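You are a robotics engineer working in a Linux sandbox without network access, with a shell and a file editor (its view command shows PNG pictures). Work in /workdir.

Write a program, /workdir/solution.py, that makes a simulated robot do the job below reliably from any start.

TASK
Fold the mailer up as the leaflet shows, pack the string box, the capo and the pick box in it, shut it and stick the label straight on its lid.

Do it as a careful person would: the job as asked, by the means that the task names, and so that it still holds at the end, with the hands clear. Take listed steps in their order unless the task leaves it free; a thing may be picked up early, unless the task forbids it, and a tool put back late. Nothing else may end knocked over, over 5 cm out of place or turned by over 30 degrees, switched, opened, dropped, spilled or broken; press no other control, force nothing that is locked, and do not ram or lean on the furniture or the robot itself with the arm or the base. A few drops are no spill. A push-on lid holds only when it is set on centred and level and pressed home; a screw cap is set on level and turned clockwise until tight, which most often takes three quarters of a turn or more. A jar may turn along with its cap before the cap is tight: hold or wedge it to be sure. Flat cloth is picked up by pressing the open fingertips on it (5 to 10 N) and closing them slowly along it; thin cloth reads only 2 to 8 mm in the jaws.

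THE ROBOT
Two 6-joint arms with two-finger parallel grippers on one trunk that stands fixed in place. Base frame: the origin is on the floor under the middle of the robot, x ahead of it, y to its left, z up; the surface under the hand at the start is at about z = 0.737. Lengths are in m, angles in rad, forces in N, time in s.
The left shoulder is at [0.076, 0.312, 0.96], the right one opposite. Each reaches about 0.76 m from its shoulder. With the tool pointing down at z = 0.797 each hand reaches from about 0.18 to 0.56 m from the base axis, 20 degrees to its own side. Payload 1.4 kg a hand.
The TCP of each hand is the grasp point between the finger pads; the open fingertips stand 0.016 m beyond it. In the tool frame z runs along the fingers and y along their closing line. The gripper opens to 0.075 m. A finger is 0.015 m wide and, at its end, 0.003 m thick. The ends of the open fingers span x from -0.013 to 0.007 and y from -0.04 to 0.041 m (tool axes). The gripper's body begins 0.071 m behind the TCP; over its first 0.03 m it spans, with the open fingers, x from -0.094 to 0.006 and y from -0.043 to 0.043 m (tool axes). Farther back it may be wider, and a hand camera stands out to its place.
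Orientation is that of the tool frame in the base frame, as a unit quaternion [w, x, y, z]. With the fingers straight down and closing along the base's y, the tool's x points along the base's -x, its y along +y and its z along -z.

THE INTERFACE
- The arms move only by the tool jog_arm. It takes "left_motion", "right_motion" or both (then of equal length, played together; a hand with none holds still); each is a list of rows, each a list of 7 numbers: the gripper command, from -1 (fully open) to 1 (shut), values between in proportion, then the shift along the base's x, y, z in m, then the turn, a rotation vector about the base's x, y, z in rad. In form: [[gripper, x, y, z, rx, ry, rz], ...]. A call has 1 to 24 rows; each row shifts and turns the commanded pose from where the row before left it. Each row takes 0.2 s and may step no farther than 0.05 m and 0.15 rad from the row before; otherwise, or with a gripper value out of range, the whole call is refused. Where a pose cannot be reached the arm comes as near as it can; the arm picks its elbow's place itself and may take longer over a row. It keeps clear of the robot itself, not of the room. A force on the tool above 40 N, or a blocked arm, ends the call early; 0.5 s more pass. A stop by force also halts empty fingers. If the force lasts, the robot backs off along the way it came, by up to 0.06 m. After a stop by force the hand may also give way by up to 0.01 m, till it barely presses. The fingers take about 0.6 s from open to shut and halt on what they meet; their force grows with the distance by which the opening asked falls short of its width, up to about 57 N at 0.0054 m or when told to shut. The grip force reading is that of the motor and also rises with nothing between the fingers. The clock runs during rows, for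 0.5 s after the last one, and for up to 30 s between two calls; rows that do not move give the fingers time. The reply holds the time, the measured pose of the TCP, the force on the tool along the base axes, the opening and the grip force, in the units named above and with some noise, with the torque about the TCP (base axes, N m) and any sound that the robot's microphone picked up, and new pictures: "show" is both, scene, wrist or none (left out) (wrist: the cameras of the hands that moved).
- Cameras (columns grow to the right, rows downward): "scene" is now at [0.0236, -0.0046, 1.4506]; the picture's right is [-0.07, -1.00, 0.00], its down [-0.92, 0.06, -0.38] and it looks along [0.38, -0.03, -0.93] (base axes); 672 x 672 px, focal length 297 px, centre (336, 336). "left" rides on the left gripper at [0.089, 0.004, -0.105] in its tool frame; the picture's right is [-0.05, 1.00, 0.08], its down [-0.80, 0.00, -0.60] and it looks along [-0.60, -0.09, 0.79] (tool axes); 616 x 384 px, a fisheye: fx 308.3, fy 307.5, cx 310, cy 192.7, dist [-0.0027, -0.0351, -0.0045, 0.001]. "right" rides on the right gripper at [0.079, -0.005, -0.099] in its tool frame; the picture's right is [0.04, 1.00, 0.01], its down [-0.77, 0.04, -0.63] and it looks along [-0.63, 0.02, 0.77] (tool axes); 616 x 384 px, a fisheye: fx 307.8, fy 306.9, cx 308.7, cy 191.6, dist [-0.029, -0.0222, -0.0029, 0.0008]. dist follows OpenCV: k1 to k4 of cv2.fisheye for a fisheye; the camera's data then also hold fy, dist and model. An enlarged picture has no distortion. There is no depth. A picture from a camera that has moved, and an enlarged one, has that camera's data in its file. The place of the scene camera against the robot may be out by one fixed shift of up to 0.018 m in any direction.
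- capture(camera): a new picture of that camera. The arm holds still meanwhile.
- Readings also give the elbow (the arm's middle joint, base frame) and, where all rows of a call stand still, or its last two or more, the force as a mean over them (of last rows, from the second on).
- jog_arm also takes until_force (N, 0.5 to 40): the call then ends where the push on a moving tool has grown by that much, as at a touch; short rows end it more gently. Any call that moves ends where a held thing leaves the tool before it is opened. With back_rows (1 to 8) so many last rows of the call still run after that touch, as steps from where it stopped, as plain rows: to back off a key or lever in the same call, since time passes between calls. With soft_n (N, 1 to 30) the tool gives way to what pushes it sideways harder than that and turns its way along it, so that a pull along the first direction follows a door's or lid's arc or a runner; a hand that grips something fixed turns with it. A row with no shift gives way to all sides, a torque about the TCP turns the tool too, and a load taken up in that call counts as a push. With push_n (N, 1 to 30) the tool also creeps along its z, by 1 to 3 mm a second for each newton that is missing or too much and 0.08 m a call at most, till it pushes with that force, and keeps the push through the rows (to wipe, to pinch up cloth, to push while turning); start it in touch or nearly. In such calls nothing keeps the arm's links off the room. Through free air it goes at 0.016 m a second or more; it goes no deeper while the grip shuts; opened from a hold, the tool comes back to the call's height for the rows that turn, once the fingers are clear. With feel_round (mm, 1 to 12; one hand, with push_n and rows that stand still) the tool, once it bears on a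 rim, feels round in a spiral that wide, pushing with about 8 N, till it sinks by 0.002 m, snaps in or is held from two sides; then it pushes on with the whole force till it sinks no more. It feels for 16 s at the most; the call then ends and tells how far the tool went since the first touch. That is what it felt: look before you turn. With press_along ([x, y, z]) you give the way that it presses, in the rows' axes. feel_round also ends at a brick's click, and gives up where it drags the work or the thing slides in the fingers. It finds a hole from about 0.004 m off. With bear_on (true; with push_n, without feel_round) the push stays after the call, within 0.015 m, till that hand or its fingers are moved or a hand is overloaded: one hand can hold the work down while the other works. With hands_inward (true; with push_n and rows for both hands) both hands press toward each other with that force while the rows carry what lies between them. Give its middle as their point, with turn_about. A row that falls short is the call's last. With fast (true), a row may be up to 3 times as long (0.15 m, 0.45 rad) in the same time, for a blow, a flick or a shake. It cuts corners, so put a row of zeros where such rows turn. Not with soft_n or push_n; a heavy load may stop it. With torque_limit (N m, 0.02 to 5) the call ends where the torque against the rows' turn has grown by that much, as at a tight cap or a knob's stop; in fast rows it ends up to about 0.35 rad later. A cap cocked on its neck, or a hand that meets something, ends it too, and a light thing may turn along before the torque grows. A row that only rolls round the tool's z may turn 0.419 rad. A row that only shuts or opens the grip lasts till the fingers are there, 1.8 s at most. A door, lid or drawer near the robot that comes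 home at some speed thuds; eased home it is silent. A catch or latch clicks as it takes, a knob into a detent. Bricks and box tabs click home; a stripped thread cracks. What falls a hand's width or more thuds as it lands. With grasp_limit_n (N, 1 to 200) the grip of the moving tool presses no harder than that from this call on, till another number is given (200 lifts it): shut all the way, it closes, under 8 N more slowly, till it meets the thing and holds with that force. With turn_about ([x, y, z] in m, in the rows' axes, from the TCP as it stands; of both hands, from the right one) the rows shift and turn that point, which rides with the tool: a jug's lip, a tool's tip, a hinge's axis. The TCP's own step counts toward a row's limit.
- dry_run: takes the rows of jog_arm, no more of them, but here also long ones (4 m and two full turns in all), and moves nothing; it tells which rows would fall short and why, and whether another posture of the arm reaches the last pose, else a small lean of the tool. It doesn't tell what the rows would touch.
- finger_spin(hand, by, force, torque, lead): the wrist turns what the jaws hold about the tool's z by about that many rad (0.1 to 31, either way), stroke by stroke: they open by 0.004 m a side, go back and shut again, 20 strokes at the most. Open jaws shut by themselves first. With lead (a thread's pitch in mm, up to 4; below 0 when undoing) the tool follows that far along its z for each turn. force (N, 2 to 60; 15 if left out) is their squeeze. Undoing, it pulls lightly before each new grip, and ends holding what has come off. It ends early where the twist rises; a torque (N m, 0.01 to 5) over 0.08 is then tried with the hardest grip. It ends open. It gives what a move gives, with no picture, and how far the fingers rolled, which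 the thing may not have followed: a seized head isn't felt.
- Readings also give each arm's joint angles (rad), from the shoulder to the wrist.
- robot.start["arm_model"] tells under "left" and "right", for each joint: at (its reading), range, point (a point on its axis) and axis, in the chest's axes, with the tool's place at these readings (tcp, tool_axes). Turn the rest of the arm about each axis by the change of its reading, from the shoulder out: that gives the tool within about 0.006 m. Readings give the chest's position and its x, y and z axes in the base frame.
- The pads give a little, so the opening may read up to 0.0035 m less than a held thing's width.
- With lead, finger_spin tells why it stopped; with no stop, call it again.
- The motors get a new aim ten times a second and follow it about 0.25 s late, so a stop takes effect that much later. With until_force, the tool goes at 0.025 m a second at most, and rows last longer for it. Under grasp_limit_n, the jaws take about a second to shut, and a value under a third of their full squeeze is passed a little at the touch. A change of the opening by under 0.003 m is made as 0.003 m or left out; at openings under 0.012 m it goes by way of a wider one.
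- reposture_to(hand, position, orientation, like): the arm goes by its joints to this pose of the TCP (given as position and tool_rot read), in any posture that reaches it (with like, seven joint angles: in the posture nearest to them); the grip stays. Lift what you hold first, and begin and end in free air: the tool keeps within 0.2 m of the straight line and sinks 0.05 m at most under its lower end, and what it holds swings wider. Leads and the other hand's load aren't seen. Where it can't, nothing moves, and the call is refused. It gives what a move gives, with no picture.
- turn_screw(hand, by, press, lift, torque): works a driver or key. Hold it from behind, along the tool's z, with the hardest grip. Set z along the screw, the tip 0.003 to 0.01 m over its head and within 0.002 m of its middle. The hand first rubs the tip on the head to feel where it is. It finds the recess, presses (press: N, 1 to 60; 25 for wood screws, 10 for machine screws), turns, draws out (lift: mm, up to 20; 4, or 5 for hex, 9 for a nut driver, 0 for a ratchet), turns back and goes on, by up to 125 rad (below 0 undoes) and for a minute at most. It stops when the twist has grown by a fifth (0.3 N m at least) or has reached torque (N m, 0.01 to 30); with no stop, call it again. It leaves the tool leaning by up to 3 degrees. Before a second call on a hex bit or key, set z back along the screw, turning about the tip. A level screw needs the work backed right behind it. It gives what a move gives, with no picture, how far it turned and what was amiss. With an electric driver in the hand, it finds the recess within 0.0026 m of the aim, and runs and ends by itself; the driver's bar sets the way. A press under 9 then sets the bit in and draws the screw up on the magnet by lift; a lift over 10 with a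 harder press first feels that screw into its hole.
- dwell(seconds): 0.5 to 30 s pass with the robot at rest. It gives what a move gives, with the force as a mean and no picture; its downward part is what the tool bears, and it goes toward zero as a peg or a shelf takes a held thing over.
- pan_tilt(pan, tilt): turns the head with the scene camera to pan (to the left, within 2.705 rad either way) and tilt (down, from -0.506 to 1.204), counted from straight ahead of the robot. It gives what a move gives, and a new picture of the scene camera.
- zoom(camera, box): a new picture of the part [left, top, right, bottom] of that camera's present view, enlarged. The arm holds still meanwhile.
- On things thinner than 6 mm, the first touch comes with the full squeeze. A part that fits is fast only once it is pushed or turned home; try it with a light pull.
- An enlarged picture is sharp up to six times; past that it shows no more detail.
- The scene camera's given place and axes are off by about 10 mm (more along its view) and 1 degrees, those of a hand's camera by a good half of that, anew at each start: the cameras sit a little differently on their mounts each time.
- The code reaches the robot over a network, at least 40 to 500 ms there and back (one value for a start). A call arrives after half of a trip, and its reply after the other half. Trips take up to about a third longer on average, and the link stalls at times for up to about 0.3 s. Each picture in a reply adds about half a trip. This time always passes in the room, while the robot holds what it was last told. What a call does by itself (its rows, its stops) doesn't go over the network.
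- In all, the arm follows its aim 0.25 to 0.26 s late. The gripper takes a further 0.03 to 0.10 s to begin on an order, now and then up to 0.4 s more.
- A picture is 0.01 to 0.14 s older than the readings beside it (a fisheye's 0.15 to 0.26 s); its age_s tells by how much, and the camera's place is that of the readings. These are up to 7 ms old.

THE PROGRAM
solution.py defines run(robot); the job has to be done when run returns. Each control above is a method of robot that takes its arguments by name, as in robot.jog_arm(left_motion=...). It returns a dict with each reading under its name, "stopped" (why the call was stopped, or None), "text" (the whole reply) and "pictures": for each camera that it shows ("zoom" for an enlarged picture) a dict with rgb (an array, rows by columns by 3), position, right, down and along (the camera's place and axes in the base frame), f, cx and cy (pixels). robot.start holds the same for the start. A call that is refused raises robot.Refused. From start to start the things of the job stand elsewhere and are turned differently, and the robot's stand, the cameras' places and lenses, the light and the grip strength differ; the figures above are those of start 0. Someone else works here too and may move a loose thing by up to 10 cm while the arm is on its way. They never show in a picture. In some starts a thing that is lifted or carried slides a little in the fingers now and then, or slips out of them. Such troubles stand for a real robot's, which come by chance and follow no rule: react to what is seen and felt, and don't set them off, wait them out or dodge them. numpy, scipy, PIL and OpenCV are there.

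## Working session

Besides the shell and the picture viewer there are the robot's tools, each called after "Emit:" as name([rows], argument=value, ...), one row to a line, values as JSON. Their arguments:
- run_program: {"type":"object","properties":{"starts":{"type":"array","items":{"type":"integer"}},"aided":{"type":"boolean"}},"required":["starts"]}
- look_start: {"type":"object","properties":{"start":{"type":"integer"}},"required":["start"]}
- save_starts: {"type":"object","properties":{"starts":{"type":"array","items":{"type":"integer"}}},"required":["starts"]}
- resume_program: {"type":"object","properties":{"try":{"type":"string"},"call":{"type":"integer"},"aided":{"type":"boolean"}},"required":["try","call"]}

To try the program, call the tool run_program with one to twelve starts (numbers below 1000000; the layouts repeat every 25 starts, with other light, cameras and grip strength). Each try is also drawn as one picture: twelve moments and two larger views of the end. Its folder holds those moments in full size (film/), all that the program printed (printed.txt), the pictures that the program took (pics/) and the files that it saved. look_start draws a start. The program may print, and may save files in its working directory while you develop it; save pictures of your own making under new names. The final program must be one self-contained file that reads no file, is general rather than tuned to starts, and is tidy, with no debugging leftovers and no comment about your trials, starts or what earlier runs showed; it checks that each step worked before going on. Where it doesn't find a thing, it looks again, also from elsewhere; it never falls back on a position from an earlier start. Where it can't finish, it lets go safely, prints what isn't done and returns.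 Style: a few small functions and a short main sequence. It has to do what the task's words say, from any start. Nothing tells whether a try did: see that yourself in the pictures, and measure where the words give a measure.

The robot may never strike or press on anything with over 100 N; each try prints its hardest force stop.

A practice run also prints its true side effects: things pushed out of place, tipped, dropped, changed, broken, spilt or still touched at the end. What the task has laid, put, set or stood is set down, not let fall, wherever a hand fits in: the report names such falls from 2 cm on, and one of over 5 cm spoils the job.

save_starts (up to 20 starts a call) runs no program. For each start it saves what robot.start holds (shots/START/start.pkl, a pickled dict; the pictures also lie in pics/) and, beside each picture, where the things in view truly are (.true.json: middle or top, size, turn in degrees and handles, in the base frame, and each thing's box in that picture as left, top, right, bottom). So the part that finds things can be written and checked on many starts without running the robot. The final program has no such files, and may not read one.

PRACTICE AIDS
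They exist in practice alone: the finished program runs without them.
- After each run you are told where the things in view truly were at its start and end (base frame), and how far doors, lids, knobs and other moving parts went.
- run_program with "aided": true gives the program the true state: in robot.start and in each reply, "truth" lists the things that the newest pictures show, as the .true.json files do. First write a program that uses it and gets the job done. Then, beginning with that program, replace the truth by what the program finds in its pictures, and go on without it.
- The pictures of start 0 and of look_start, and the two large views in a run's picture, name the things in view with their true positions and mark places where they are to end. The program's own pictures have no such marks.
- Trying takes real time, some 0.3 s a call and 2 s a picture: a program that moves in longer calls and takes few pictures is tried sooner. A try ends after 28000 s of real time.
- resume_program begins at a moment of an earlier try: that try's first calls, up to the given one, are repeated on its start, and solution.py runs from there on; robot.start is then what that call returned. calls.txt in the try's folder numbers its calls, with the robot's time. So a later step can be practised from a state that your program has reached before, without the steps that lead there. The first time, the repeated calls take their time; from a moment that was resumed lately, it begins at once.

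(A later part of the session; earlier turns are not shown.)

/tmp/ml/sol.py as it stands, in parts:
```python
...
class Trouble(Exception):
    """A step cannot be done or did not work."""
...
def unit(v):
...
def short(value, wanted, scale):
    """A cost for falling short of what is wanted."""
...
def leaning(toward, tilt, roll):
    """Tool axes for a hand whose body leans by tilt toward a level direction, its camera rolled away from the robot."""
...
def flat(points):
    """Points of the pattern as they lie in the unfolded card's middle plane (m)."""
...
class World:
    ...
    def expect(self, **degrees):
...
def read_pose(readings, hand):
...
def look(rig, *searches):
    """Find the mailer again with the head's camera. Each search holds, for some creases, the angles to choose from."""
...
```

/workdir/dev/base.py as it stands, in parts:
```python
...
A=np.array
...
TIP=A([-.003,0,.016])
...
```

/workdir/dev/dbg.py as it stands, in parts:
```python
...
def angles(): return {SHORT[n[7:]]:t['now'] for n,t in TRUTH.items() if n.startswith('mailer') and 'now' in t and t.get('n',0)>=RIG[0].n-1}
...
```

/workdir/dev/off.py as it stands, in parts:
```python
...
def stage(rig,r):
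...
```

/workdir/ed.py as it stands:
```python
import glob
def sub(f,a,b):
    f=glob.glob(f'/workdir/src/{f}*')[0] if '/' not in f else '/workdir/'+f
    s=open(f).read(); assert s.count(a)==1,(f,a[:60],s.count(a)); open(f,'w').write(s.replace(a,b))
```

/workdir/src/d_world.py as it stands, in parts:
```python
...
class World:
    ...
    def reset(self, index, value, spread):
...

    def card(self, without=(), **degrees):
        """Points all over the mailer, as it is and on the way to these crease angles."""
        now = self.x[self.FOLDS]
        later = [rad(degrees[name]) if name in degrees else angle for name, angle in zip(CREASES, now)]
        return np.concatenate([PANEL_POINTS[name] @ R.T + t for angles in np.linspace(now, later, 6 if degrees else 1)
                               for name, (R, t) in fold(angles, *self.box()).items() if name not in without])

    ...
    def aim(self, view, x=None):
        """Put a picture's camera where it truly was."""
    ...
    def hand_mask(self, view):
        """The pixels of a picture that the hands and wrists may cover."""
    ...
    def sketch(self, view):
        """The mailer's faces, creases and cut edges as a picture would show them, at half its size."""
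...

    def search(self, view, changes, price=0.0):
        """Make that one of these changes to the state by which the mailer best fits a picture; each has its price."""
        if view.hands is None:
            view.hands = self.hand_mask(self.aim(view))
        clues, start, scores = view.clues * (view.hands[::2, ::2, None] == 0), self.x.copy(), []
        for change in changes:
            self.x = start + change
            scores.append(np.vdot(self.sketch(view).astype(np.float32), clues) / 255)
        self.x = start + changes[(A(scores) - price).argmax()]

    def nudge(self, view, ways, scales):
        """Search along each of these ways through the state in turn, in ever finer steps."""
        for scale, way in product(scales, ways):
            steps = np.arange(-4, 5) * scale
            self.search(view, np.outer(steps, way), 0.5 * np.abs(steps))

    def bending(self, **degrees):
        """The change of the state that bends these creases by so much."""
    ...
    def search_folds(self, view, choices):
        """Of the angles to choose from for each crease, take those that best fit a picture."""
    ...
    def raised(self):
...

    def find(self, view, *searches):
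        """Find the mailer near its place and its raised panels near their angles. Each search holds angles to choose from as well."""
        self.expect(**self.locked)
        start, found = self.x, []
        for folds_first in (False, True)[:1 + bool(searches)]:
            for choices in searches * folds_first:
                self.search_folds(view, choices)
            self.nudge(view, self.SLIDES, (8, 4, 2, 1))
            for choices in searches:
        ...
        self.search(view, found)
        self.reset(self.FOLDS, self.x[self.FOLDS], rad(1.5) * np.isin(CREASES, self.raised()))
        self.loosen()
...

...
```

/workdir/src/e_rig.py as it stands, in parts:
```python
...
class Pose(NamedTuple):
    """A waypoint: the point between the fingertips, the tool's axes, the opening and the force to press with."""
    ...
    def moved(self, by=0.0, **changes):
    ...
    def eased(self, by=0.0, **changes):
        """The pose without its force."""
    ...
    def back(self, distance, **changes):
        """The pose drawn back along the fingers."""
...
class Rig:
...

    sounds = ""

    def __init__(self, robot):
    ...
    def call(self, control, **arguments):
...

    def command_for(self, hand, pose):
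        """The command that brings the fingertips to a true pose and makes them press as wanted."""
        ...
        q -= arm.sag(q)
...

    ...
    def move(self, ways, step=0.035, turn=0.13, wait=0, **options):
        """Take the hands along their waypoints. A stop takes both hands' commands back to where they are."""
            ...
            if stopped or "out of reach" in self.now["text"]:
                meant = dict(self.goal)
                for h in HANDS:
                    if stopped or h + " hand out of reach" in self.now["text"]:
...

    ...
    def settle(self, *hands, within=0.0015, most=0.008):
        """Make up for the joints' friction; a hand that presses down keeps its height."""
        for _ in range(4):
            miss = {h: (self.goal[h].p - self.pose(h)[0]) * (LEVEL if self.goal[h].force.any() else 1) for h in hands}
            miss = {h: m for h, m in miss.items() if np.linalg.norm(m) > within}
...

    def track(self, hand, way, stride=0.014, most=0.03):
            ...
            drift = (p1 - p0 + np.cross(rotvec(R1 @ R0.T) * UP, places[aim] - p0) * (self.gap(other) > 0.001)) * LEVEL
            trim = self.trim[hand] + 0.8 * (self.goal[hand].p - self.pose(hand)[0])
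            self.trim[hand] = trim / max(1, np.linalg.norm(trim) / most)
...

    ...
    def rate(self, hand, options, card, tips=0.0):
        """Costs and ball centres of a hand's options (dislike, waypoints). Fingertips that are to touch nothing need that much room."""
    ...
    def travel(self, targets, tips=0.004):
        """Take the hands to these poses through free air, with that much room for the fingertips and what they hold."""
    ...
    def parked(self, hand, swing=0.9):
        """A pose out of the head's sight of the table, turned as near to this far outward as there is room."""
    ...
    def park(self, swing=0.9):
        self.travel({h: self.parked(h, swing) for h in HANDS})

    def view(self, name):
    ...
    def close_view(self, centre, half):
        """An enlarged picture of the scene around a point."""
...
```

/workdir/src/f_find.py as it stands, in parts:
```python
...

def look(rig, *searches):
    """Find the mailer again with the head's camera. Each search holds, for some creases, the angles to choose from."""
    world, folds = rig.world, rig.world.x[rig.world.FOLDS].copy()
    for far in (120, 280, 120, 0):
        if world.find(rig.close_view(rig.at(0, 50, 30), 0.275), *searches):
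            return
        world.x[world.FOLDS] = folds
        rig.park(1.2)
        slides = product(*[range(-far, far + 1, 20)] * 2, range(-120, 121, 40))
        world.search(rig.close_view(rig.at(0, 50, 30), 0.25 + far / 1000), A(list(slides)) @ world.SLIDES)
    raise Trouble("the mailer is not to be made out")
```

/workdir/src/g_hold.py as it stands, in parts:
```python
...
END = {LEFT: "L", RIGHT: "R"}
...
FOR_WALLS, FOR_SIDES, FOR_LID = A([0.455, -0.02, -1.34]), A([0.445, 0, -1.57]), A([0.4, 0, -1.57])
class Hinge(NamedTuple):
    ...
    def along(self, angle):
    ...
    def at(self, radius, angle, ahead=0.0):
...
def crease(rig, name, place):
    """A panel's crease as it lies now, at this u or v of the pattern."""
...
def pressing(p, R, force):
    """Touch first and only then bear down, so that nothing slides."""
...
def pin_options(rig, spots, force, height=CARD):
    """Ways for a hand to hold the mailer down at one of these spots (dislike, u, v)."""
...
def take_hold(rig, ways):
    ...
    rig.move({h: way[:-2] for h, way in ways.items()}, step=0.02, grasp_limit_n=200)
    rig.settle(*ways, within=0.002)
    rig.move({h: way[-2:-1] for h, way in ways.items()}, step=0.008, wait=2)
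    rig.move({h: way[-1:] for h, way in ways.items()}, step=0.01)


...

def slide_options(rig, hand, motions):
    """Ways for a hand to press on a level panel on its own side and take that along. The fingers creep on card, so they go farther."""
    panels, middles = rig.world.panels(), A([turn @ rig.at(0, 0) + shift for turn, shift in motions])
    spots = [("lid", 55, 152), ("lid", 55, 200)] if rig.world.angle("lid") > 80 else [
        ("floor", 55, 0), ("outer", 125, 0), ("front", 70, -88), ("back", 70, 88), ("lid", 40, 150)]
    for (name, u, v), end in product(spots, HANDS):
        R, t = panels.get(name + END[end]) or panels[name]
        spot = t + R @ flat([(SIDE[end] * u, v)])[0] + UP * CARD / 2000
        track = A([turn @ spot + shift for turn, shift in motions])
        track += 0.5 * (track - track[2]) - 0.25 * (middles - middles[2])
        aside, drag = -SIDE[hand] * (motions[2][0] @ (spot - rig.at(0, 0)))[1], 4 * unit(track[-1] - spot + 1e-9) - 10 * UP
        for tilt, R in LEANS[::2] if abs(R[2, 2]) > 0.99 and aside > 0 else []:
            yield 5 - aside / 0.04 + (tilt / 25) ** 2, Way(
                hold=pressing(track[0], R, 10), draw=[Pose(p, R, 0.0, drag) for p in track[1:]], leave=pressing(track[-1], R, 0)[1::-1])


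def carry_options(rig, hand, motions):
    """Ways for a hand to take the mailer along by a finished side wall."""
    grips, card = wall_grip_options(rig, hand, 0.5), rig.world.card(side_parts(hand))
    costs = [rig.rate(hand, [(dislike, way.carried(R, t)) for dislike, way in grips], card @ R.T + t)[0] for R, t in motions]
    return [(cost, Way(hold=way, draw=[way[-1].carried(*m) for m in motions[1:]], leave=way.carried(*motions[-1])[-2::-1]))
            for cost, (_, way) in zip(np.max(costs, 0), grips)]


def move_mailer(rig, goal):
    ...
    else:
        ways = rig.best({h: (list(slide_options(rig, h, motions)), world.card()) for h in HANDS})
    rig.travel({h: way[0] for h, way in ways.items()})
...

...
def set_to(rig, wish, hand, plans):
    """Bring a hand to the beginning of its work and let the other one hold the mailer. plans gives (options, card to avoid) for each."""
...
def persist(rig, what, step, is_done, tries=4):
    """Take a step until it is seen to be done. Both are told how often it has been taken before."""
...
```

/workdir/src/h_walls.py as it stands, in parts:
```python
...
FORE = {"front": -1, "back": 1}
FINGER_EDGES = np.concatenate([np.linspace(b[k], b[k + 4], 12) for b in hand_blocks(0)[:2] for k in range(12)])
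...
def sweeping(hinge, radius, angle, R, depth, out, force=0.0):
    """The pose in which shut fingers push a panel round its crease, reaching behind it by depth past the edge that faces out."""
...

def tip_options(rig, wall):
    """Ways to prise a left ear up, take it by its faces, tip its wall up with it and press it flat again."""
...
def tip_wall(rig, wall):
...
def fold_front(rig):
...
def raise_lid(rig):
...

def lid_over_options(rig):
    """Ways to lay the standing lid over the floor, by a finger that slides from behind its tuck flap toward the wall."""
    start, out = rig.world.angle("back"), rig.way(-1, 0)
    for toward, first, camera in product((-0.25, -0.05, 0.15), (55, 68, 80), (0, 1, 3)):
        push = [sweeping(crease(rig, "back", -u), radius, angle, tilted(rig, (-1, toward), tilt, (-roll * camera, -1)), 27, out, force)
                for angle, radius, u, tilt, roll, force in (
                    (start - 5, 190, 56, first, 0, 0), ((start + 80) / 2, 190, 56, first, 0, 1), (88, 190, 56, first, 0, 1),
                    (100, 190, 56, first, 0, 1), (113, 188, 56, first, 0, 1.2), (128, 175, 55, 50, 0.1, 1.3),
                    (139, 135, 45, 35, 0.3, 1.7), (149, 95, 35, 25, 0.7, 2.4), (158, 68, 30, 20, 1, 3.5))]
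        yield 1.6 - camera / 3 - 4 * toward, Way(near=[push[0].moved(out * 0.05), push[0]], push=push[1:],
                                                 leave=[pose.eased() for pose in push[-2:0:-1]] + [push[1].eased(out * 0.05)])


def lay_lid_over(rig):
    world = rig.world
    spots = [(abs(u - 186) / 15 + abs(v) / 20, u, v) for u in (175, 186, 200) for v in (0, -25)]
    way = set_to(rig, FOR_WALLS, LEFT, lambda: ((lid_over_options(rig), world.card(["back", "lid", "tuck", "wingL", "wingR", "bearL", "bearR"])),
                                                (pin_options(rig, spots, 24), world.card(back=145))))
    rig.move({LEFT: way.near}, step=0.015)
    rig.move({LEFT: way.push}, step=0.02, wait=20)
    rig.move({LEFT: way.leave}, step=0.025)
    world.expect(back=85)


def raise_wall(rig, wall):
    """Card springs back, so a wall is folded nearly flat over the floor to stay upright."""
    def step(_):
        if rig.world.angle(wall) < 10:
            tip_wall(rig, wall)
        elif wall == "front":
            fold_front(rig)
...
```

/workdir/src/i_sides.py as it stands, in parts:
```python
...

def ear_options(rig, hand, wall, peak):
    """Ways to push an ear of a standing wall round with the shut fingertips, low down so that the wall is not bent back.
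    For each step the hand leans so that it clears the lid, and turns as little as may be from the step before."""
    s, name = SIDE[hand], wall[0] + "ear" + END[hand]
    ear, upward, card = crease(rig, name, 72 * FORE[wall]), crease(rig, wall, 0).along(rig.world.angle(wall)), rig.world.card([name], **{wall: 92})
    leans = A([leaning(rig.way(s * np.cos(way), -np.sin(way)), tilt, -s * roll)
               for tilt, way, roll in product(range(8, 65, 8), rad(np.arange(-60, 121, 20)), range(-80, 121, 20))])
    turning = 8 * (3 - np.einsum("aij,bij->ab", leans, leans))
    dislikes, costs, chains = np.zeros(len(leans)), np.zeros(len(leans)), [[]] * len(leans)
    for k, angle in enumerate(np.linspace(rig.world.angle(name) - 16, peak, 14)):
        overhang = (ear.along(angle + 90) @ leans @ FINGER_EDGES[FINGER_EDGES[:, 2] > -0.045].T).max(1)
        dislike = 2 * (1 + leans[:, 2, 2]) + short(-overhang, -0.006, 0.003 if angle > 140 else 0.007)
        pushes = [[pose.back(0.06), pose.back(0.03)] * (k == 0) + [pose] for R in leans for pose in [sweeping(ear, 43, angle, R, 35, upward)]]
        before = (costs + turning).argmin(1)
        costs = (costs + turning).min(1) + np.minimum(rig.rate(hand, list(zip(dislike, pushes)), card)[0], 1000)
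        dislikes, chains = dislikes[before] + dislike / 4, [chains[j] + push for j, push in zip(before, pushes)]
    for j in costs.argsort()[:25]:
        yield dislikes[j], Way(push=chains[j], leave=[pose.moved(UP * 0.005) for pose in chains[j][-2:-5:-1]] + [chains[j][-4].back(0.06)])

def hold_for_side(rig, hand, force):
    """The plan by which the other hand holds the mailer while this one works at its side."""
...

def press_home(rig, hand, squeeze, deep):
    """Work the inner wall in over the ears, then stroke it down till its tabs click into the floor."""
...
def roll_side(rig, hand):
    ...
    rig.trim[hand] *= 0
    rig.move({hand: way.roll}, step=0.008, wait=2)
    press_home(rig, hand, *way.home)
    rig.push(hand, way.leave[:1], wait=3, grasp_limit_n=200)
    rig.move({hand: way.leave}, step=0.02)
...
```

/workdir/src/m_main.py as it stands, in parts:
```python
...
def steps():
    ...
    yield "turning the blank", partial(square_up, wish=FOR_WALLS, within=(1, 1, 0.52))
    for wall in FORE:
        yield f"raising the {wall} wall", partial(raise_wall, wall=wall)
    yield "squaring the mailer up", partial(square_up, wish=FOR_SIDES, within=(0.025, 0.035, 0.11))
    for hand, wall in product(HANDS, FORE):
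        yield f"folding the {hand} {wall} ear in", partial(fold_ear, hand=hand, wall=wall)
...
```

View /tmp/a.png

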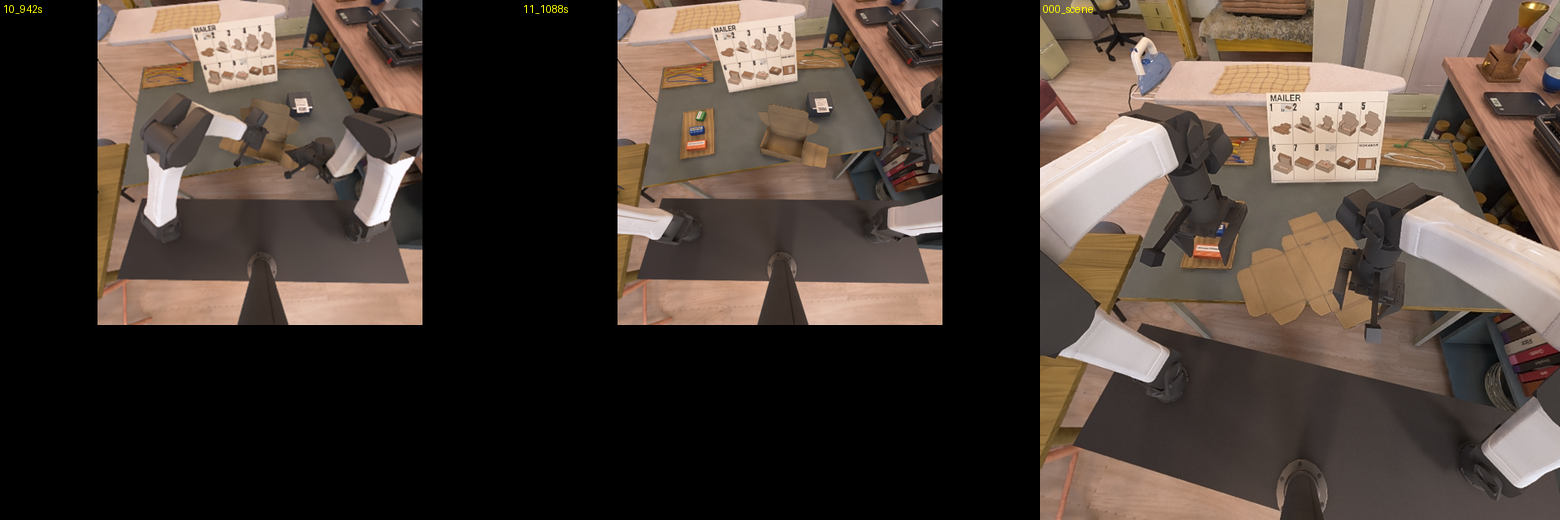

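```bash
cd /workdir; cp -r src old/src_109; python3 - <<'EOF'
from ed import sub
# --- re-sync
sub('e_','''    sounds = ""
''','''    sounds, adrift = "", False
''')
sub('e_','''                meant = dict(self.goal)
''','''                meant, self.adrift = dict(self.goal), True
''')
sub('e_','''        self.travel({h: self.parked(h, swing) for h in HANDS})
''','''        """Take the hands out of the way. A stop leaves their commands off the readings, so these are then set anew."""
        self.travel({h: self.parked(h, swing) for h in HANDS})
        for hand in HANDS * self.adrift:
            (p, R), self.sent[hand] = self.sent[hand], read_pose(self.now, hand)
            with suppress(self.robot.Refused):
                self.call("reposture_to", hand=hand, position=(p - R @ TIP).tolist(), like=self.now[hand + "_joint angles"],
                          orientation=np.roll(Rotation.from_matrix(R).as_quat(), 1).tolist())
                self.sent[hand] = p, R
        self.adrift = False
''')
sub('e_','''    def command_for(self, hand, pose):''','''    def miss(self, hand):
        return self.goal[hand].p - self.pose(hand)[0]

    def command_for(self, hand, pose):''')
sub('e_',"miss = {h: (self.goal[h].p - self.pose(h)[0]) * (LEVEL","miss = {h: self.miss(h) * (LEVEL")
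sub('e_',"0.8 * (self.goal[hand].p - self.pose(hand)[0])","0.8 * self.miss(hand)")
# --- card at an angle
sub('d_','''    def card(self, without=(), **degrees):
        """Points all over the mailer, as it is and on the way to these crease angles."""''','''    def card(self, without=(), stages=6, **degrees):
        """Points all over the mailer with these crease angles, and at some stages on the way there."""''')
sub('d_',"np.linspace(now, later, 6 if degrees else 1)","np.linspace(later, now, stages if degrees else 1)")
# --- chains
sub('h_','''def tip_options(rig, wall):''','''def side_leans(rig, hand, tilts, ways):
    """Tool axes for a hand that leans toward its own side of the mailer, or by these ways round from there toward the front."""
    s = SIDE[hand]
    return A([leaning(rig.way(s * np.cos(way), -np.sin(way)), tilt, -s * roll) for tilt, way, roll in product(tilts, rad(ways), range(-80, 121, 20))])


def best_chains(leans, stages):
    """The cheapest ways to lean through the stages of a push, given each lean's cost at each, with little turning in between."""
    turning = 8 * (3 - np.einsum("aij,bij->ab", leans, leans))
    total, chains = np.zeros(len(leans)), np.zeros((len(leans), 0), int)
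    for costs in stages:
        chains = np.c_[chains[(total + turning).argmin(1)], :len(leans)]
        total = (total + turning).min(1) + np.minimum(costs, 1000)
    return chains[total.argsort()[:25]]


def tip_options(rig, wall):''')
s=open('src/h_walls.py').read(); a=s.index('def lid_over_options'); b=s.index('def raise_wall')
s=s[:a]+'''def lid_over_options(rig):
    """Ways to lay the standing lid over the floor, by a finger that slides from behind its tuck flap down to the wall, and to let it up again."""
    start, out, leans = rig.world.angle("back"), rig.way(-1, 0), side_leans(rig, LEFT, range(10, 81, 10), range(-45, 46, 15))
    stages = [(start - 5, 190, 56), ((start + 80) / 2, 190, 56), (90, 185, 56), (103, 170, 56), (113, 145, 56), (121, 115, 54), (127, 85, 50),
              (132, 62, 45), (141, 60, 45), (150, 60, 45), (160, 60, 45), (125, 62, 50), (112, 105, 56), (98, 150, 56), (78, 185, 56)]
    poses = [[sweeping(wall, radius, angle, R, 27, out, 1.5 * angle / radius * (k > 0)) for R in leans]
             for k, (angle, radius, u) in enumerate(stages) for wall in [crease(rig, "back", -u)]]
    costs = A([rig.rate(LEFT, [(0, [pose]) for pose in stage], rig.world.card(stages=1, back=angle, lid=3))[0] for stage, (angle, _, _) in zip(poses, stages)])
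    for chain in best_chains(leans, costs):
        way = [stage[k] for stage, k in zip(poses, chain)]
        yield costs[range(len(chain)), chain].mean(), Way(
            near=[way[0].moved(out * 0.05), way[0]], push=way[1:3], press=way[3:11],
            leave=[pose.eased() for pose in way[9:7:-1] + way[11:]] + [way[-1].eased(out * 0.05)])


def lay_lid_over(rig):
    world = rig.world
    spots = [(abs(u - 186) / 15 + abs(v) / 20, u, v) for u in (175, 186, 200) for v in (0, -25)]
    way = set_to(rig, FOR_WALLS, LEFT, lambda: ((lid_over_options(rig), world.card(["back", "lid", "tuck", "wingL", "wingR", "bearL", "bearR"])),
                                                (pin_options(rig, spots, 24), world.card(back=156))))
    rig.move({LEFT: way.near}, step=0.015)
    rig.move({LEFT: way.push}, step=0.02)
    rig.track(LEFT, way.press)
    rig.call("dwell", seconds=4)
    rig.trim[LEFT] *= 0
    rig.push(LEFT, way.leave, step=0.02)
    world.expect(back=88)


'''+s[b:]
a=s.index('def raise_wall')
s=s[:a]+'''def raise_wall(rig, wall, least):
    """Card springs back, so a wall is folded nearly flat over the floor to stay upright."""
    def step(_):
        if rig.world.angle(wall) < 10:
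            tip_wall(rig, wall)
        elif wall == "front":
            fold_front(rig)
        elif rig.world.angle(wall) < 40:
            raise_lid(rig)
        else:
            lay_lid_over(rig)

    def stands(tries):
        look(rig, {wall: np.arange(0, 106, 1.5)}, {wall[0] + "earL": range(0, 50, 4)})
        return rig.world.angle(wall) > least - 1.5 * tries
    if rig.world.angle(wall) < least:
        persist(rig, f"raising the {wall} wall", step, stands, 8)
'''
open('src/h_walls.py','w').write(s)
s=open('src/i_sides.py').read(); a=s.index('def ear_options'); b=s.index('def hold_for_side')
s=s[:a]+'''def ear_options(rig, hand, wall, peak):
    """Ways to push an ear of a standing wall round with the shut fingertips, low down so that the wall is not bent back."""
    name, leans = wall[0] + "ear" + END[hand], side_leans(rig, hand, range(8, 65, 8), range(-60, 121, 20))
    ear, upward, card = crease(rig, name, 72 * FORE[wall]), crease(rig, wall, 0).along(rig.world.angle(wall)), rig.world.card([name], **{wall: 92})
    stages = []
    for k, angle in enumerate(np.linspace(rig.world.angle(name) - 16, peak, 14)):
        overhang = (ear.along(angle + 90) @ leans @ FINGER_EDGES[FINGER_EDGES[:, 2] > -0.045].T).max(1)
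        dislikes = 2 * (1 + leans[:, 2, 2]) + short(-overhang, -0.006, 0.003 if angle > 140 else 0.007)
        stages.append([(dislike, [pose.back(0.06), pose.back(0.03)] * (k == 0) + [pose])
                       for dislike, R in zip(dislikes, leans) for pose in [sweeping(ear, 43, angle, R, 35, upward)]])
    for chain in best_chains(leans, [rig.rate(hand, stage, card)[0] for stage in stages]):
        dislikes, pushes = zip(*[stage[k] for stage, k in zip(stages, chain)])
        push = sum(pushes, [])
        yield sum(dislikes) / 4, Way(push=push, leave=[pose.moved(UP * 0.005) for pose in push[-2:-5:-1]] + [push[-4].back(0.06)])


'''+s[b:]
open('src/i_sides.py','w').write(s)
sub('i_','''    rig.move({hand: way.roll}, step=0.008, wait=2)
    press_home(rig, hand, *way.home)
''','''    roll_in(rig, hand, way.roll)
    press_home(rig, hand, *way.home)
''')
sub('i_','''def press_home(''','''def roll_in(rig, hand, way):
    """Tip the inner wall over into the mailer. If it comes to lie on the ears, let these spring back and do it again."""
    for _ in range(4):
        rig.move({hand: way}, step=0.008, wait=2)
        if rig.miss(hand)[2] > -0.028:
            return
        rig.move({hand: way[::-1]}, step=0.012)
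    raise Trouble("the inner wall does not go in over the ears")


def press_home(''')
sub('m_','''    for wall in FORE:
        yield f"raising the {wall} wall", partial(raise_wall, wall=wall)
    yield "squaring the mailer up", partial(square_up, wish=FOR_SIDES, within=(0.025, 0.035, 0.11))
''','''    yield "lifting the back wall", partial(raise_wall, wall="back", least=44)
    for wall in FORE:
        yield f"raising the {wall} wall", partial(raise_wall, wall=wall, least=83)
    yield "squaring the mailer up", partial(square_up, wish=FOR_SIDES, within=(0.025, 0.035, 0.11))
    for wall in FORE:
        yield f"keeping the {wall} wall up", partial(raise_wall, wall=wall, least=77)
''')
# --- slides
s=open('src/g_hold.py').read(); a=s.index('def slide_options'); b=s.index('def carry_options')
s=s[:a]+'''def slide_options(rig, hand, motions):
    """Ways for a hand to press on a level panel on its own side and take that along. The fingers creep on card, so they go farther."""
    panels, middles, options = rig.world.panels(), A([turn @ rig.at(0, 0) + shift for turn, shift in motions]), []
    spots = [(0, "lid", 55, 152), (0, "lid", 55, 200)] if rig.world.angle("lid") > 80 else [
        (0, "floor", 55, 0), (0, "outer", 125, 0), (4, "inner", 186, 0), (0, "front", 70, -88), (0, "back", 70, 88), (0, "lid", 40, 150)]
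    for (dislike, name, u, v), end in product(spots, HANDS):
        R, t = panels.get(name + END[end]) or panels[name]
        spot = t + R @ flat([(SIDE[end] * u, v)])[0] + UP * CARD / 2000
        track = A([turn @ spot + shift for turn, shift in motions])
        track += 0.5 * (track - track[2]) - 0.25 * (middles - middles[2])
        aside, drag = -SIDE[hand] * (motions[2][0] @ (spot - rig.at(0, 0)))[1], 4 * unit(track[-1] - spot + 1e-9) - 10 * UP
        for tilt, R in LEANS[::2] if abs(R[2, 2]) > 0.99 and aside > 0 else []:
            options.append((dislike + 5 - aside / 0.04 + (tilt / 25) ** 2, Way(
                hold=pressing(track[0], R, 10), draw=[Pose(p, R, 0.0, drag) for p in track[1:]], leave=pressing(track[-1], R, 0)[1::-1])))
    card, (R, t) = rig.world.card(), motions[-1]
    costs = [rig.rate(hand, [(dislike, way[part]) for dislike, way in options], points)[0]
             for part, points in ((slice(3), card), (slice(-3, None), card @ R.T + t))]
    return [(cost, way) for cost, (_, way) in zip(np.max(costs, 0), options)]


'''+s[b:]
open('src/g_hold.py','w').write(s)
sub('g_',"{h: (list(slide_options(rig, h, motions)), world.card()) for h in HANDS}","{h: (slide_options(rig, h, motions), [-UP]) for h in HANDS}")
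sub('g_','''    rig.settle(*ways, within=0.002)
    rig.move({h: way[-2:-1]''','''    if any(np.linalg.norm(rig.miss(h)) > 0.015 for h in ways):
        raise Trouble("a hand meets something on its way in")
    rig.settle(*ways, within=0.002)
    rig.move({h: way[-2:-1]''')
EOF
cat dev/mock.py | head -60; cat allmock
```

```text
"""kinematic stand-in for the robot: catches crashes and out-of-reach rows"""
import sys,pickle,json,runpy,os,numpy as np
sys.path.insert(0,'/workdir/dev')
from base import *
class Refused(Exception): pass
class Mock:
    Refused=Refused
    def __init__(s,n):
        s.start=pickle.load(open(f'/workdir/shots/{n}/start.pkl','rb'))
        T={}
        for c in['scene','left','right']:
            for t in json.load(open(f'/workdir/shots/{n}/pics/000_{c}.true.json'))['things']: T[t['name']]=t
        s.start['truth']=list(T.values()); s.r=dict(s.start); s.k={h:Kin(s.start,h) for h in('left','right')}; s.n=0; s.t=0
        s.c={h:(A(s.r[h+'_position']),quat(s.r[h+'_tool_rot'])) for h in s.k}
    def resume(s,d):
        s.r.update(d['now']); s.start=dict(s.r); s.c={h:(p-R@A([-.002,0,.016]),R) for h,(p,R) in d['sent'].items()}
    def reply(s,text=''):
        s.n+=1; r=dict(s.r); r['text']=text; r['stopped']=None; r['t']=s.t; r['pictures']=dict(s.start['pictures'],zoom=s.start['pictures']['scene']); return r
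    def jog_arm(s,left_motion=None,right_motion=None,**k):
        text=[]
        for h,rows in(('left',left_motion),('right',right_motion)):
            if rows is None: continue
            assert 1<=len(rows)<=24
            p,R=s.c[h]; q=A(s.r[h+'_joint angles'])[J]; bad=None
            for i,row in enumerate(rows):
                row=A(row); assert abs(row[0])<=1 and np.linalg.norm(row[1:4])<=.05 and np.linalg.norm(row[4:])<=.15,row
                p=p+row[1:4]; R=rotv(row[4:])@R; q,e=s.k[h].ik(p,R,q,.004)
                if e>1e-3:
                    bad=bad or f'{h} hand out of reach row {i} q {np.round(q,2)} e {e:.3f}'; p,R=s.k[h].fk(q)[:2]
            if bad: text.append(bad)
            s.c[h]=(p,R); qq=np.zeros(7); qq[J]=q; s.r[h+'_joint angles']=list(qq); s.r[h+'_position']=list(p); x=Rot.from_matrix(R).as_quat(); s.r[h+'_tool_rot']=[x[3],*x[:3]]
            s.r[h+'_finger_gap']=.075*(1-rows[-1][0])/2
        s.t+=.2*len(left_motion or right_motion)+.5
        return s.reply('\n'.join(text))
    def __getattr__(s,n): return lambda **k:s.reply()
if __name__=='__main__':
    os.makedirs('/tmp/mock',exist_ok=True); os.chdir('/tmp/mock')
    import traceback; sys.excepthook=lambda t,v,b:print("ERROR",repr(v),[(f.name,f.lineno) for f in traceback.extract_tb(b)][1:])
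    m=Mock(int(sys.argv[1])); runpy.run_path(os.environ.get('SOL','/workdir/solution.py'))['run'](m); print('mock calls',m.n,'t',m.t)
#!/bin/sh
mkdir -p /tmp/ml; cp solution.py /tmp/ml/sol.py
seq ${1:-0} ${2:-24} | OMP_NUM_THREADS=1 OPENBLAS_NUM_THREADS=1 xargs -P2 -I{} sh -c 'SOL=/tmp/ml/sol.py python3 dev/mock.py {} > /tmp/ml/{}.txt 2>&1'
```

```bash
cd /workdir; python3 - <<'EOF'
from ed import sub
s=open('src/d_world.py').read(); a=s.index('    def search(self, view, changes'); b=s.index('    def nudge(')
s=s[:a]+'''    def scores(self, view, changes):
        """How well the mailer fits a picture after each of these changes to the state."""
        if view.hands is None:
            view.hands = self.hand_mask(self.aim(view))
        clues, start, scores = view.clues * (view.hands[::2, ::2, None] == 0), self.x, []
        for change in changes:
            self.x = start + change
            scores.append(np.vdot(self.sketch(view).astype(np.float32), clues) / 255)
        self.x = start
        return A(scores)

    def search(self, view, changes, price=0.0):
        """Make the best of these changes; each has its price."""
        self.x = self.x + changes[(self.scores(view, changes) - price).argmax()]

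    def likely_slides(self, view, far):
        """A few unlike moves on the table, of up to so many mm, after which the mailer fits a picture well."""
        slides = A(list(product(*[range(-far, far + 1, 20)] * 2, range(-150, 151, 30))))
        scores = self.scores(view, slides @ self.SLIDES)
        for _ in range(6):
            best = slides[scores.argmax()]
            scores[np.abs(slides - best).max(1) < 35] = -np.inf
            yield best @ self.SLIDES

'''+s[b:]
a=s.index('    def find(self, view'); b=s.index('        self.reset(self.FOLDS, self.x[self.FOLDS], rad(1.5)')
s=s[:a]+'''    def bend_to(self, view, searches, slides, scales):
        """Fit the raised panels to a picture near their angles, after choosing from the angles that the searches hold."""
        for choices in searches:
            self.search_folds(view, choices)
        loose = [name for name in self.raised() if name not in self.locked]
        bends = [self.bending(**{name: 1}) for name in loose] + [
            self.bending(**{a: 1, b: -1.4}) for a, b in (("back", "lid"), ("outerL", "topL"), ("outerR", "topR")) if a in loose]
        self.nudge(view, [*bends, *slides], scales)

    def find(self, view, *searches, slides=()):
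        """Find the mailer near its place, or near where one of these slides takes it."""
        self.expect(**self.locked)
        start, found = self.x, []
        for slide, folds_first in product([0, *slides], (False, True)):
            self.x = start + slide
            if folds_first:
                self.bend_to(view, searches, [], (5,))
            self.nudge(view, self.SLIDES, (8, 4, 2, 1))
            self.bend_to(view, searches, self.SLIDES / 2, (5, 2, 1))
            found, self.x = found + [self.x - start], start
        self.search(view, found)
'''+s[b:]
open('src/d_world.py','w').write(s)
s=open('src/f_find.py').read(); a=s.index('def look(')
s=s[:a]+'''def look(rig, *searches):
    """Find the mailer again with the head's camera. Each search holds, for some creases, the angles to choose from."""
    world, start = rig.world, rig.world.x.copy()
    for far, swing in ((120, 1.2), (280, 1.2), (280, 0.6), (0, 0)):
        if world.find(rig.close_view(rig.at(0, 50, 30), 0.275), *searches):
            return
        world.x = start.copy()
        if far:
            rig.park(swing)
            view = rig.close_view(rig.at(0, 50, 30), 0.25 + far / 1000)
            walls = [{name: range(0, 101, 3)} for name in ("front", "back", "lid") if name not in world.locked and far > 200]
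            world.find(view, *walls, *searches, slides=list(world.likely_slides(view, far)))
    raise Trouble("the mailer is not to be made out")
'''
open('src/f_find.py','w').write(s)
EOF
cat > evall <<'EOF'
#!/bin/sh
# evall RUN...: re-run find on the recorded looks, print the doubtful ones
echo "$@" | tr ' ' '\n' | OMP_NUM_THREADS=1 OPENBLAS_NUM_THREADS=1 xargs -P2 -I{} sh -c 'python3 dev/ev.py {} > /tmp/ev_{}.txt 2>&1'; for r in "$@"; do cat /tmp/ev_$r.txt; done > /tmp/e0.txt
sed 's/  */ /g; s/ [0-9.]*s / /; s/start//; s/err \[ *-\?[012] *-\?[012] *-\?[01]\]//' /tmp/e0.txt | awk '$3<0.6 || /~/ || /err/' | cut -c1-100 | awk '{printf "%s| ", $0} NR%3==0 {print ""}'; wc -l /tmp/e0.txt
EOF
time ./evall 109_start1 109_start5 109_start16 109_start9 109_start12 106_start3
```

```text
1 168 0.75  *fearL=9~21| 1 174 0.75  *fearL=9~22| 1 192 0.80  *fearL=9~24| 
1 198 0.79  *fearL=9~23| 1 216 0.73  *fearL=9~24| 1 230 0.74  *fearL=9~24| 
1 248 0.72  *fearL=9~25| 1 391 0.70  wingR=0~-7| 1 403 0.64  tuck=0~-9 wingR=0~-9| 
1 404 0.64  tuck=0~-9 wingR=0~-7| 5 621 0.04 err [ 21 44 -27] topR=64~90| 5 640 0.02 err [-40 46 -27] | 
5 655 0.53  | 16 342 0.75  innerL=29~1 *topL=74~94| 16 386 0.75  fearL=90~80| 
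12 408 0.56  | 3 718 0.62  innerL=88~96 topL=92~51 outerL=90~115 bearL=90~79| 3 741 0.87  innerL=88~96 topL=92~80 wingL=88~65 *tuck=89~112| 
3 742 0.91  innerL=88~96 topL=92~58| 129 /tmp/e0.txt
real	1m19.280s
user	2m20.750s
sys	0m1.116s
```

```bash
cd /workdir && ls && wc -l src/*.py dev/dbg.py && cat mo allmock tr
```

```text
allmock
data
dev
ed.py
evall
m.py
mk.py
mo
mont.py
old
pics
runs
shots
solution.py
src
start0
tr
    74 src/a_geo.py
    84 src/b_model.py
   156 src/c_arm.py
   379 src/d_world.py
   289 src/e_rig.py
   185 src/f_find.py
   278 src/g_hold.py
   195 src/h_walls.py
   143 src/i_sides.py
    84 src/j_pack.py
   132 src/k_lid.py
    85 src/l_label.py
    40 src/m_main.py
   230 dev/dbg.py
  2354 total
#!/bin/sh
./mk.py "$@" && python3 dev/mock.py ${S:-13}
#!/bin/sh
mkdir -p /tmp/ml; cp solution.py /tmp/ml/sol.py
seq ${1:-0} ${2:-24} | OMP_NUM_THREADS=1 OPENBLAS_NUM_THREADS=1 xargs -P2 -I{} sh -c 'SOL=/tmp/ml/sol.py python3 dev/mock.py {} > /tmp/ml/{}.txt 2>&1'
#!/bin/sh
# tr RUN [from [to]]
grep -v 'look ([^)]*) err \[ *-\?[012] *-\?[012] *-\?[01]\] *$\| why \| see \| best \|locate\| plan [0-9] ' runs/$1/trace.txt | awk -v a=${2:-0} -v b=${3:-99999} '$1>=a && $1<=b' | sed 's/err \[ *-\?[012] *-\?[012] *-\?[01]\]//; s/  */ /g; s/crowd.*//; s/ t=[0-9]*$//; s/\(peak\|prised\|done F[0-9/]*\) ([^)]*)/\1/; s/folding the //; s/raising the //; s/: the force on the tool passed.*//' | cut -c1-170
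```

```bash
cd /workdir && cat src/m_main.py src/j_pack.py
```

```text
# ---------------------------------------------------------------- the job

def square_up(rig, wish, within):
    """Bring the mailer, if need be, this near (x, y, yaw) to the best place for what comes next."""
    goal = PLACES[place_dislikes(rig, wish).argmin()]

    def is_square(tries):
        look(rig)
        return (np.cos(rig.world.place() - goal) > np.cos(A(within) * (1 + tries / 2))).all()
    if not is_square(0):
        persist(rig, "squaring the mailer up", lambda _: shift_mailer(rig, goal), is_square)


def steps():
    yield "finding the things", get_bearings
    yield "turning the blank", partial(square_up, wish=FOR_WALLS, within=(1, 1, 0.52))
    yield "lifting the back wall", partial(raise_wall, wall="back", least=44)
    for wall in FORE:
        yield f"raising the {wall} wall", partial(raise_wall, wall=wall, least=83)
    yield "squaring the mailer up", partial(square_up, wish=FOR_SIDES, within=(0.025, 0.035, 0.11))
    for wall in FORE:
        yield f"keeping the {wall} wall up", partial(raise_wall, wall=wall, least=77)
    for hand, wall in product(HANDS, FORE):
        yield f"folding the {hand} {wall} ear in", partial(fold_ear, hand=hand, wall=wall)
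    for hand in HANDS:
        yield f"folding the {hand} side wall", partial(fold_side, hand=hand)
    for name in SLOT:
        yield f"packing the {name}", partial(pack, name=name)
    yield "shutting the lid", shut_lid
    yield "sticking the label on", label_lid


def run(robot):
    rig, to_do = Rig(robot), list(steps())
    try:
        while to_do:
            to_do[0][1](rig)
            del to_do[0]
    except (Trouble, robot.Refused) as trouble:
        print(f"Stopped: {trouble}. Not done: {', '.join(what for what, _ in to_do)}.")
# ---------------------------------------------------------------- packing

SLOT = {"string box": 52, "pick box": -54, "capo": -2}      # where each thing goes, along u (mm)


def pick_options(thing):
    """Ways to take a thing by its sides."""
    middle, axes, half = thing
    for quarter, lean, side in product(range(4), (-30, -15, 0, 15, 25, 35), (0, -7, 7, -14, 14)):
        width, base = 2 * half[1 - quarter % 2], axes @ rot(UP * quarter * np.pi / 2)
        grip = Pose(middle + UP * (0.007 - half[2]), rot(base[:, 0] * rad(side)) @ base @ rot([0, -rad(lean), 0]) @ DOWN)
        ready = grip.moved(gap=min(width + 0.026, OPEN))
        if width < 0.063:
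            yield (lean / 25) ** 2 + (side / 5) ** 2 + 3 * (quarter % 2), Way(
                near=[ready.moved(UP * h) for h in (0.075, 0.022)], take=[ready, grip], lift=[grip.moved(UP * h) for h in (0.025, 0.085)])


def place_options(rig, thing, grip, u):
    """Ways to set a thing that is held in this grip down in the mailer, its length from front to back."""
    across, level = np.arctan2(*(rig.way(0, 1) @ thing.axes)[1::-1]), unit(grip.R[:, 1] * LEVEL)
    width = 2 * thing.half @ np.abs(level @ thing.axes)
    for v, turn in product((4, -4, -12), (across, across + np.pi)):
        place = Pose(rig.at(u, v, CARD + 7 + abs(u) / 25), rot(rig.way(0, -1) * u / 440) @ rot(UP * turn) @ rot(np.cross(grip.R[:, 1], level)) @ grip.R)
        if v - thing.half[0] * 1000 > -48:
            yield (4 - v) / 10, Way(near=[place.moved(UP * h) for h in (0.08, 0.026)], lower=[place],
                                    leave=[place.moved(UP * h, gap=width + 0.007) for h in (0, 0.07)])


def plan_packing(rig, name):
    """The hand, and its ways to take a thing and to set it down."""
    thing, card, plans = rig.obstacles.pop(name), rig.world.card(), []
    picks = list(pick_options(thing))
    for hand in HANDS:
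        for (_, pick), cost in zip(picks, rig.rate(hand, picks, card)[0]):
            places = list(place_options(rig, thing, pick.take[1], SLOT[name]))
            R, t = motion(rig.world.place(), FOR_SIDES - [0, 0.08 * SIDE[hand], 0])
            elsewhere = rig.rate(hand, [(dislike + 15, way.carried(R, t)) for dislike, way in places], card @ R.T + t)[0].min()
            plans.append((cost + min(rig.rate(hand, places, card)[0].min(), elsewhere, 200), hand, pick))
    rig.obstacles[name] = thing
    cost, hand, pick = min(plans, key=lambda plan: plan[0])
    if cost == np.inf:
        raise Trouble("no hand reaches it")
    return hand, pick, make_room(rig, lambda: {hand: (list(place_options(rig, thing, pick.take[1], SLOT[name])), rig.world.card())}, FOR_SIDES)[hand]


def put_in(rig, name):
    world, thing, (hand, pick, place) = rig.world, rig.obstacles[name], plan_packing(rig, name)

    def check_grip():
        if rig.gap(hand) < 0.015:
            raise Trouble("it is not in the fingers")
    rig.travel({hand: pick[0]})
    seen = find_item(name, rig.view(hand), thing.middle * LEVEL + rig.at(0, 0) * UP, 0.08)
    make_sure(rig, is_near(seen, thing), thing.middle)
    pick = pick.carried(np.eye(3), ((seen or thing).middle - thing.middle) * LEVEL)
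    rig.move({hand: pick.near})
    rig.settle(hand)
    rig.move({hand: pick.take[:1]}, step=0.012)
    rig.move({hand: pick.take[1:]}, wait=6, grasp_limit_n=10)
    rig.move({hand: pick.lift}, step=0.02)
    check_grip()
    try:
        rig.travel({hand: place[0]}, thing.half[0])
        check_mailer(rig)
    except Trouble:
        rig.travel({hand: pick[-1]}, thing.half[0])
        rig.move({hand: pick[::-1]}, step=0.012)
        raise
    rig.move({hand: place.near}, step=0.02)
    rig.settle(hand)
    check_grip()
    rig.move({hand: place.lower}, step=0.01)
    rig.move({hand: place.leave}, step=0.015)
    rig.obstacles[name] = thing._replace(middle=place.lower[0].p)


def pack(rig, name):
    def is_in(_):
        thing = rig.obstacles[name] = locate(rig, name, rig.obstacles[name].middle)
        look(rig)
        return abs(rig.local(thing.middle)[0] - SLOT[name]) < 15 and abs(rig.local(thing.middle)[1]) < 45
    is_in(0)
    persist(rig, f"packing the {name}", lambda _: put_in(rig, name), is_in, 5)
    del rig.obstacles[name]
```

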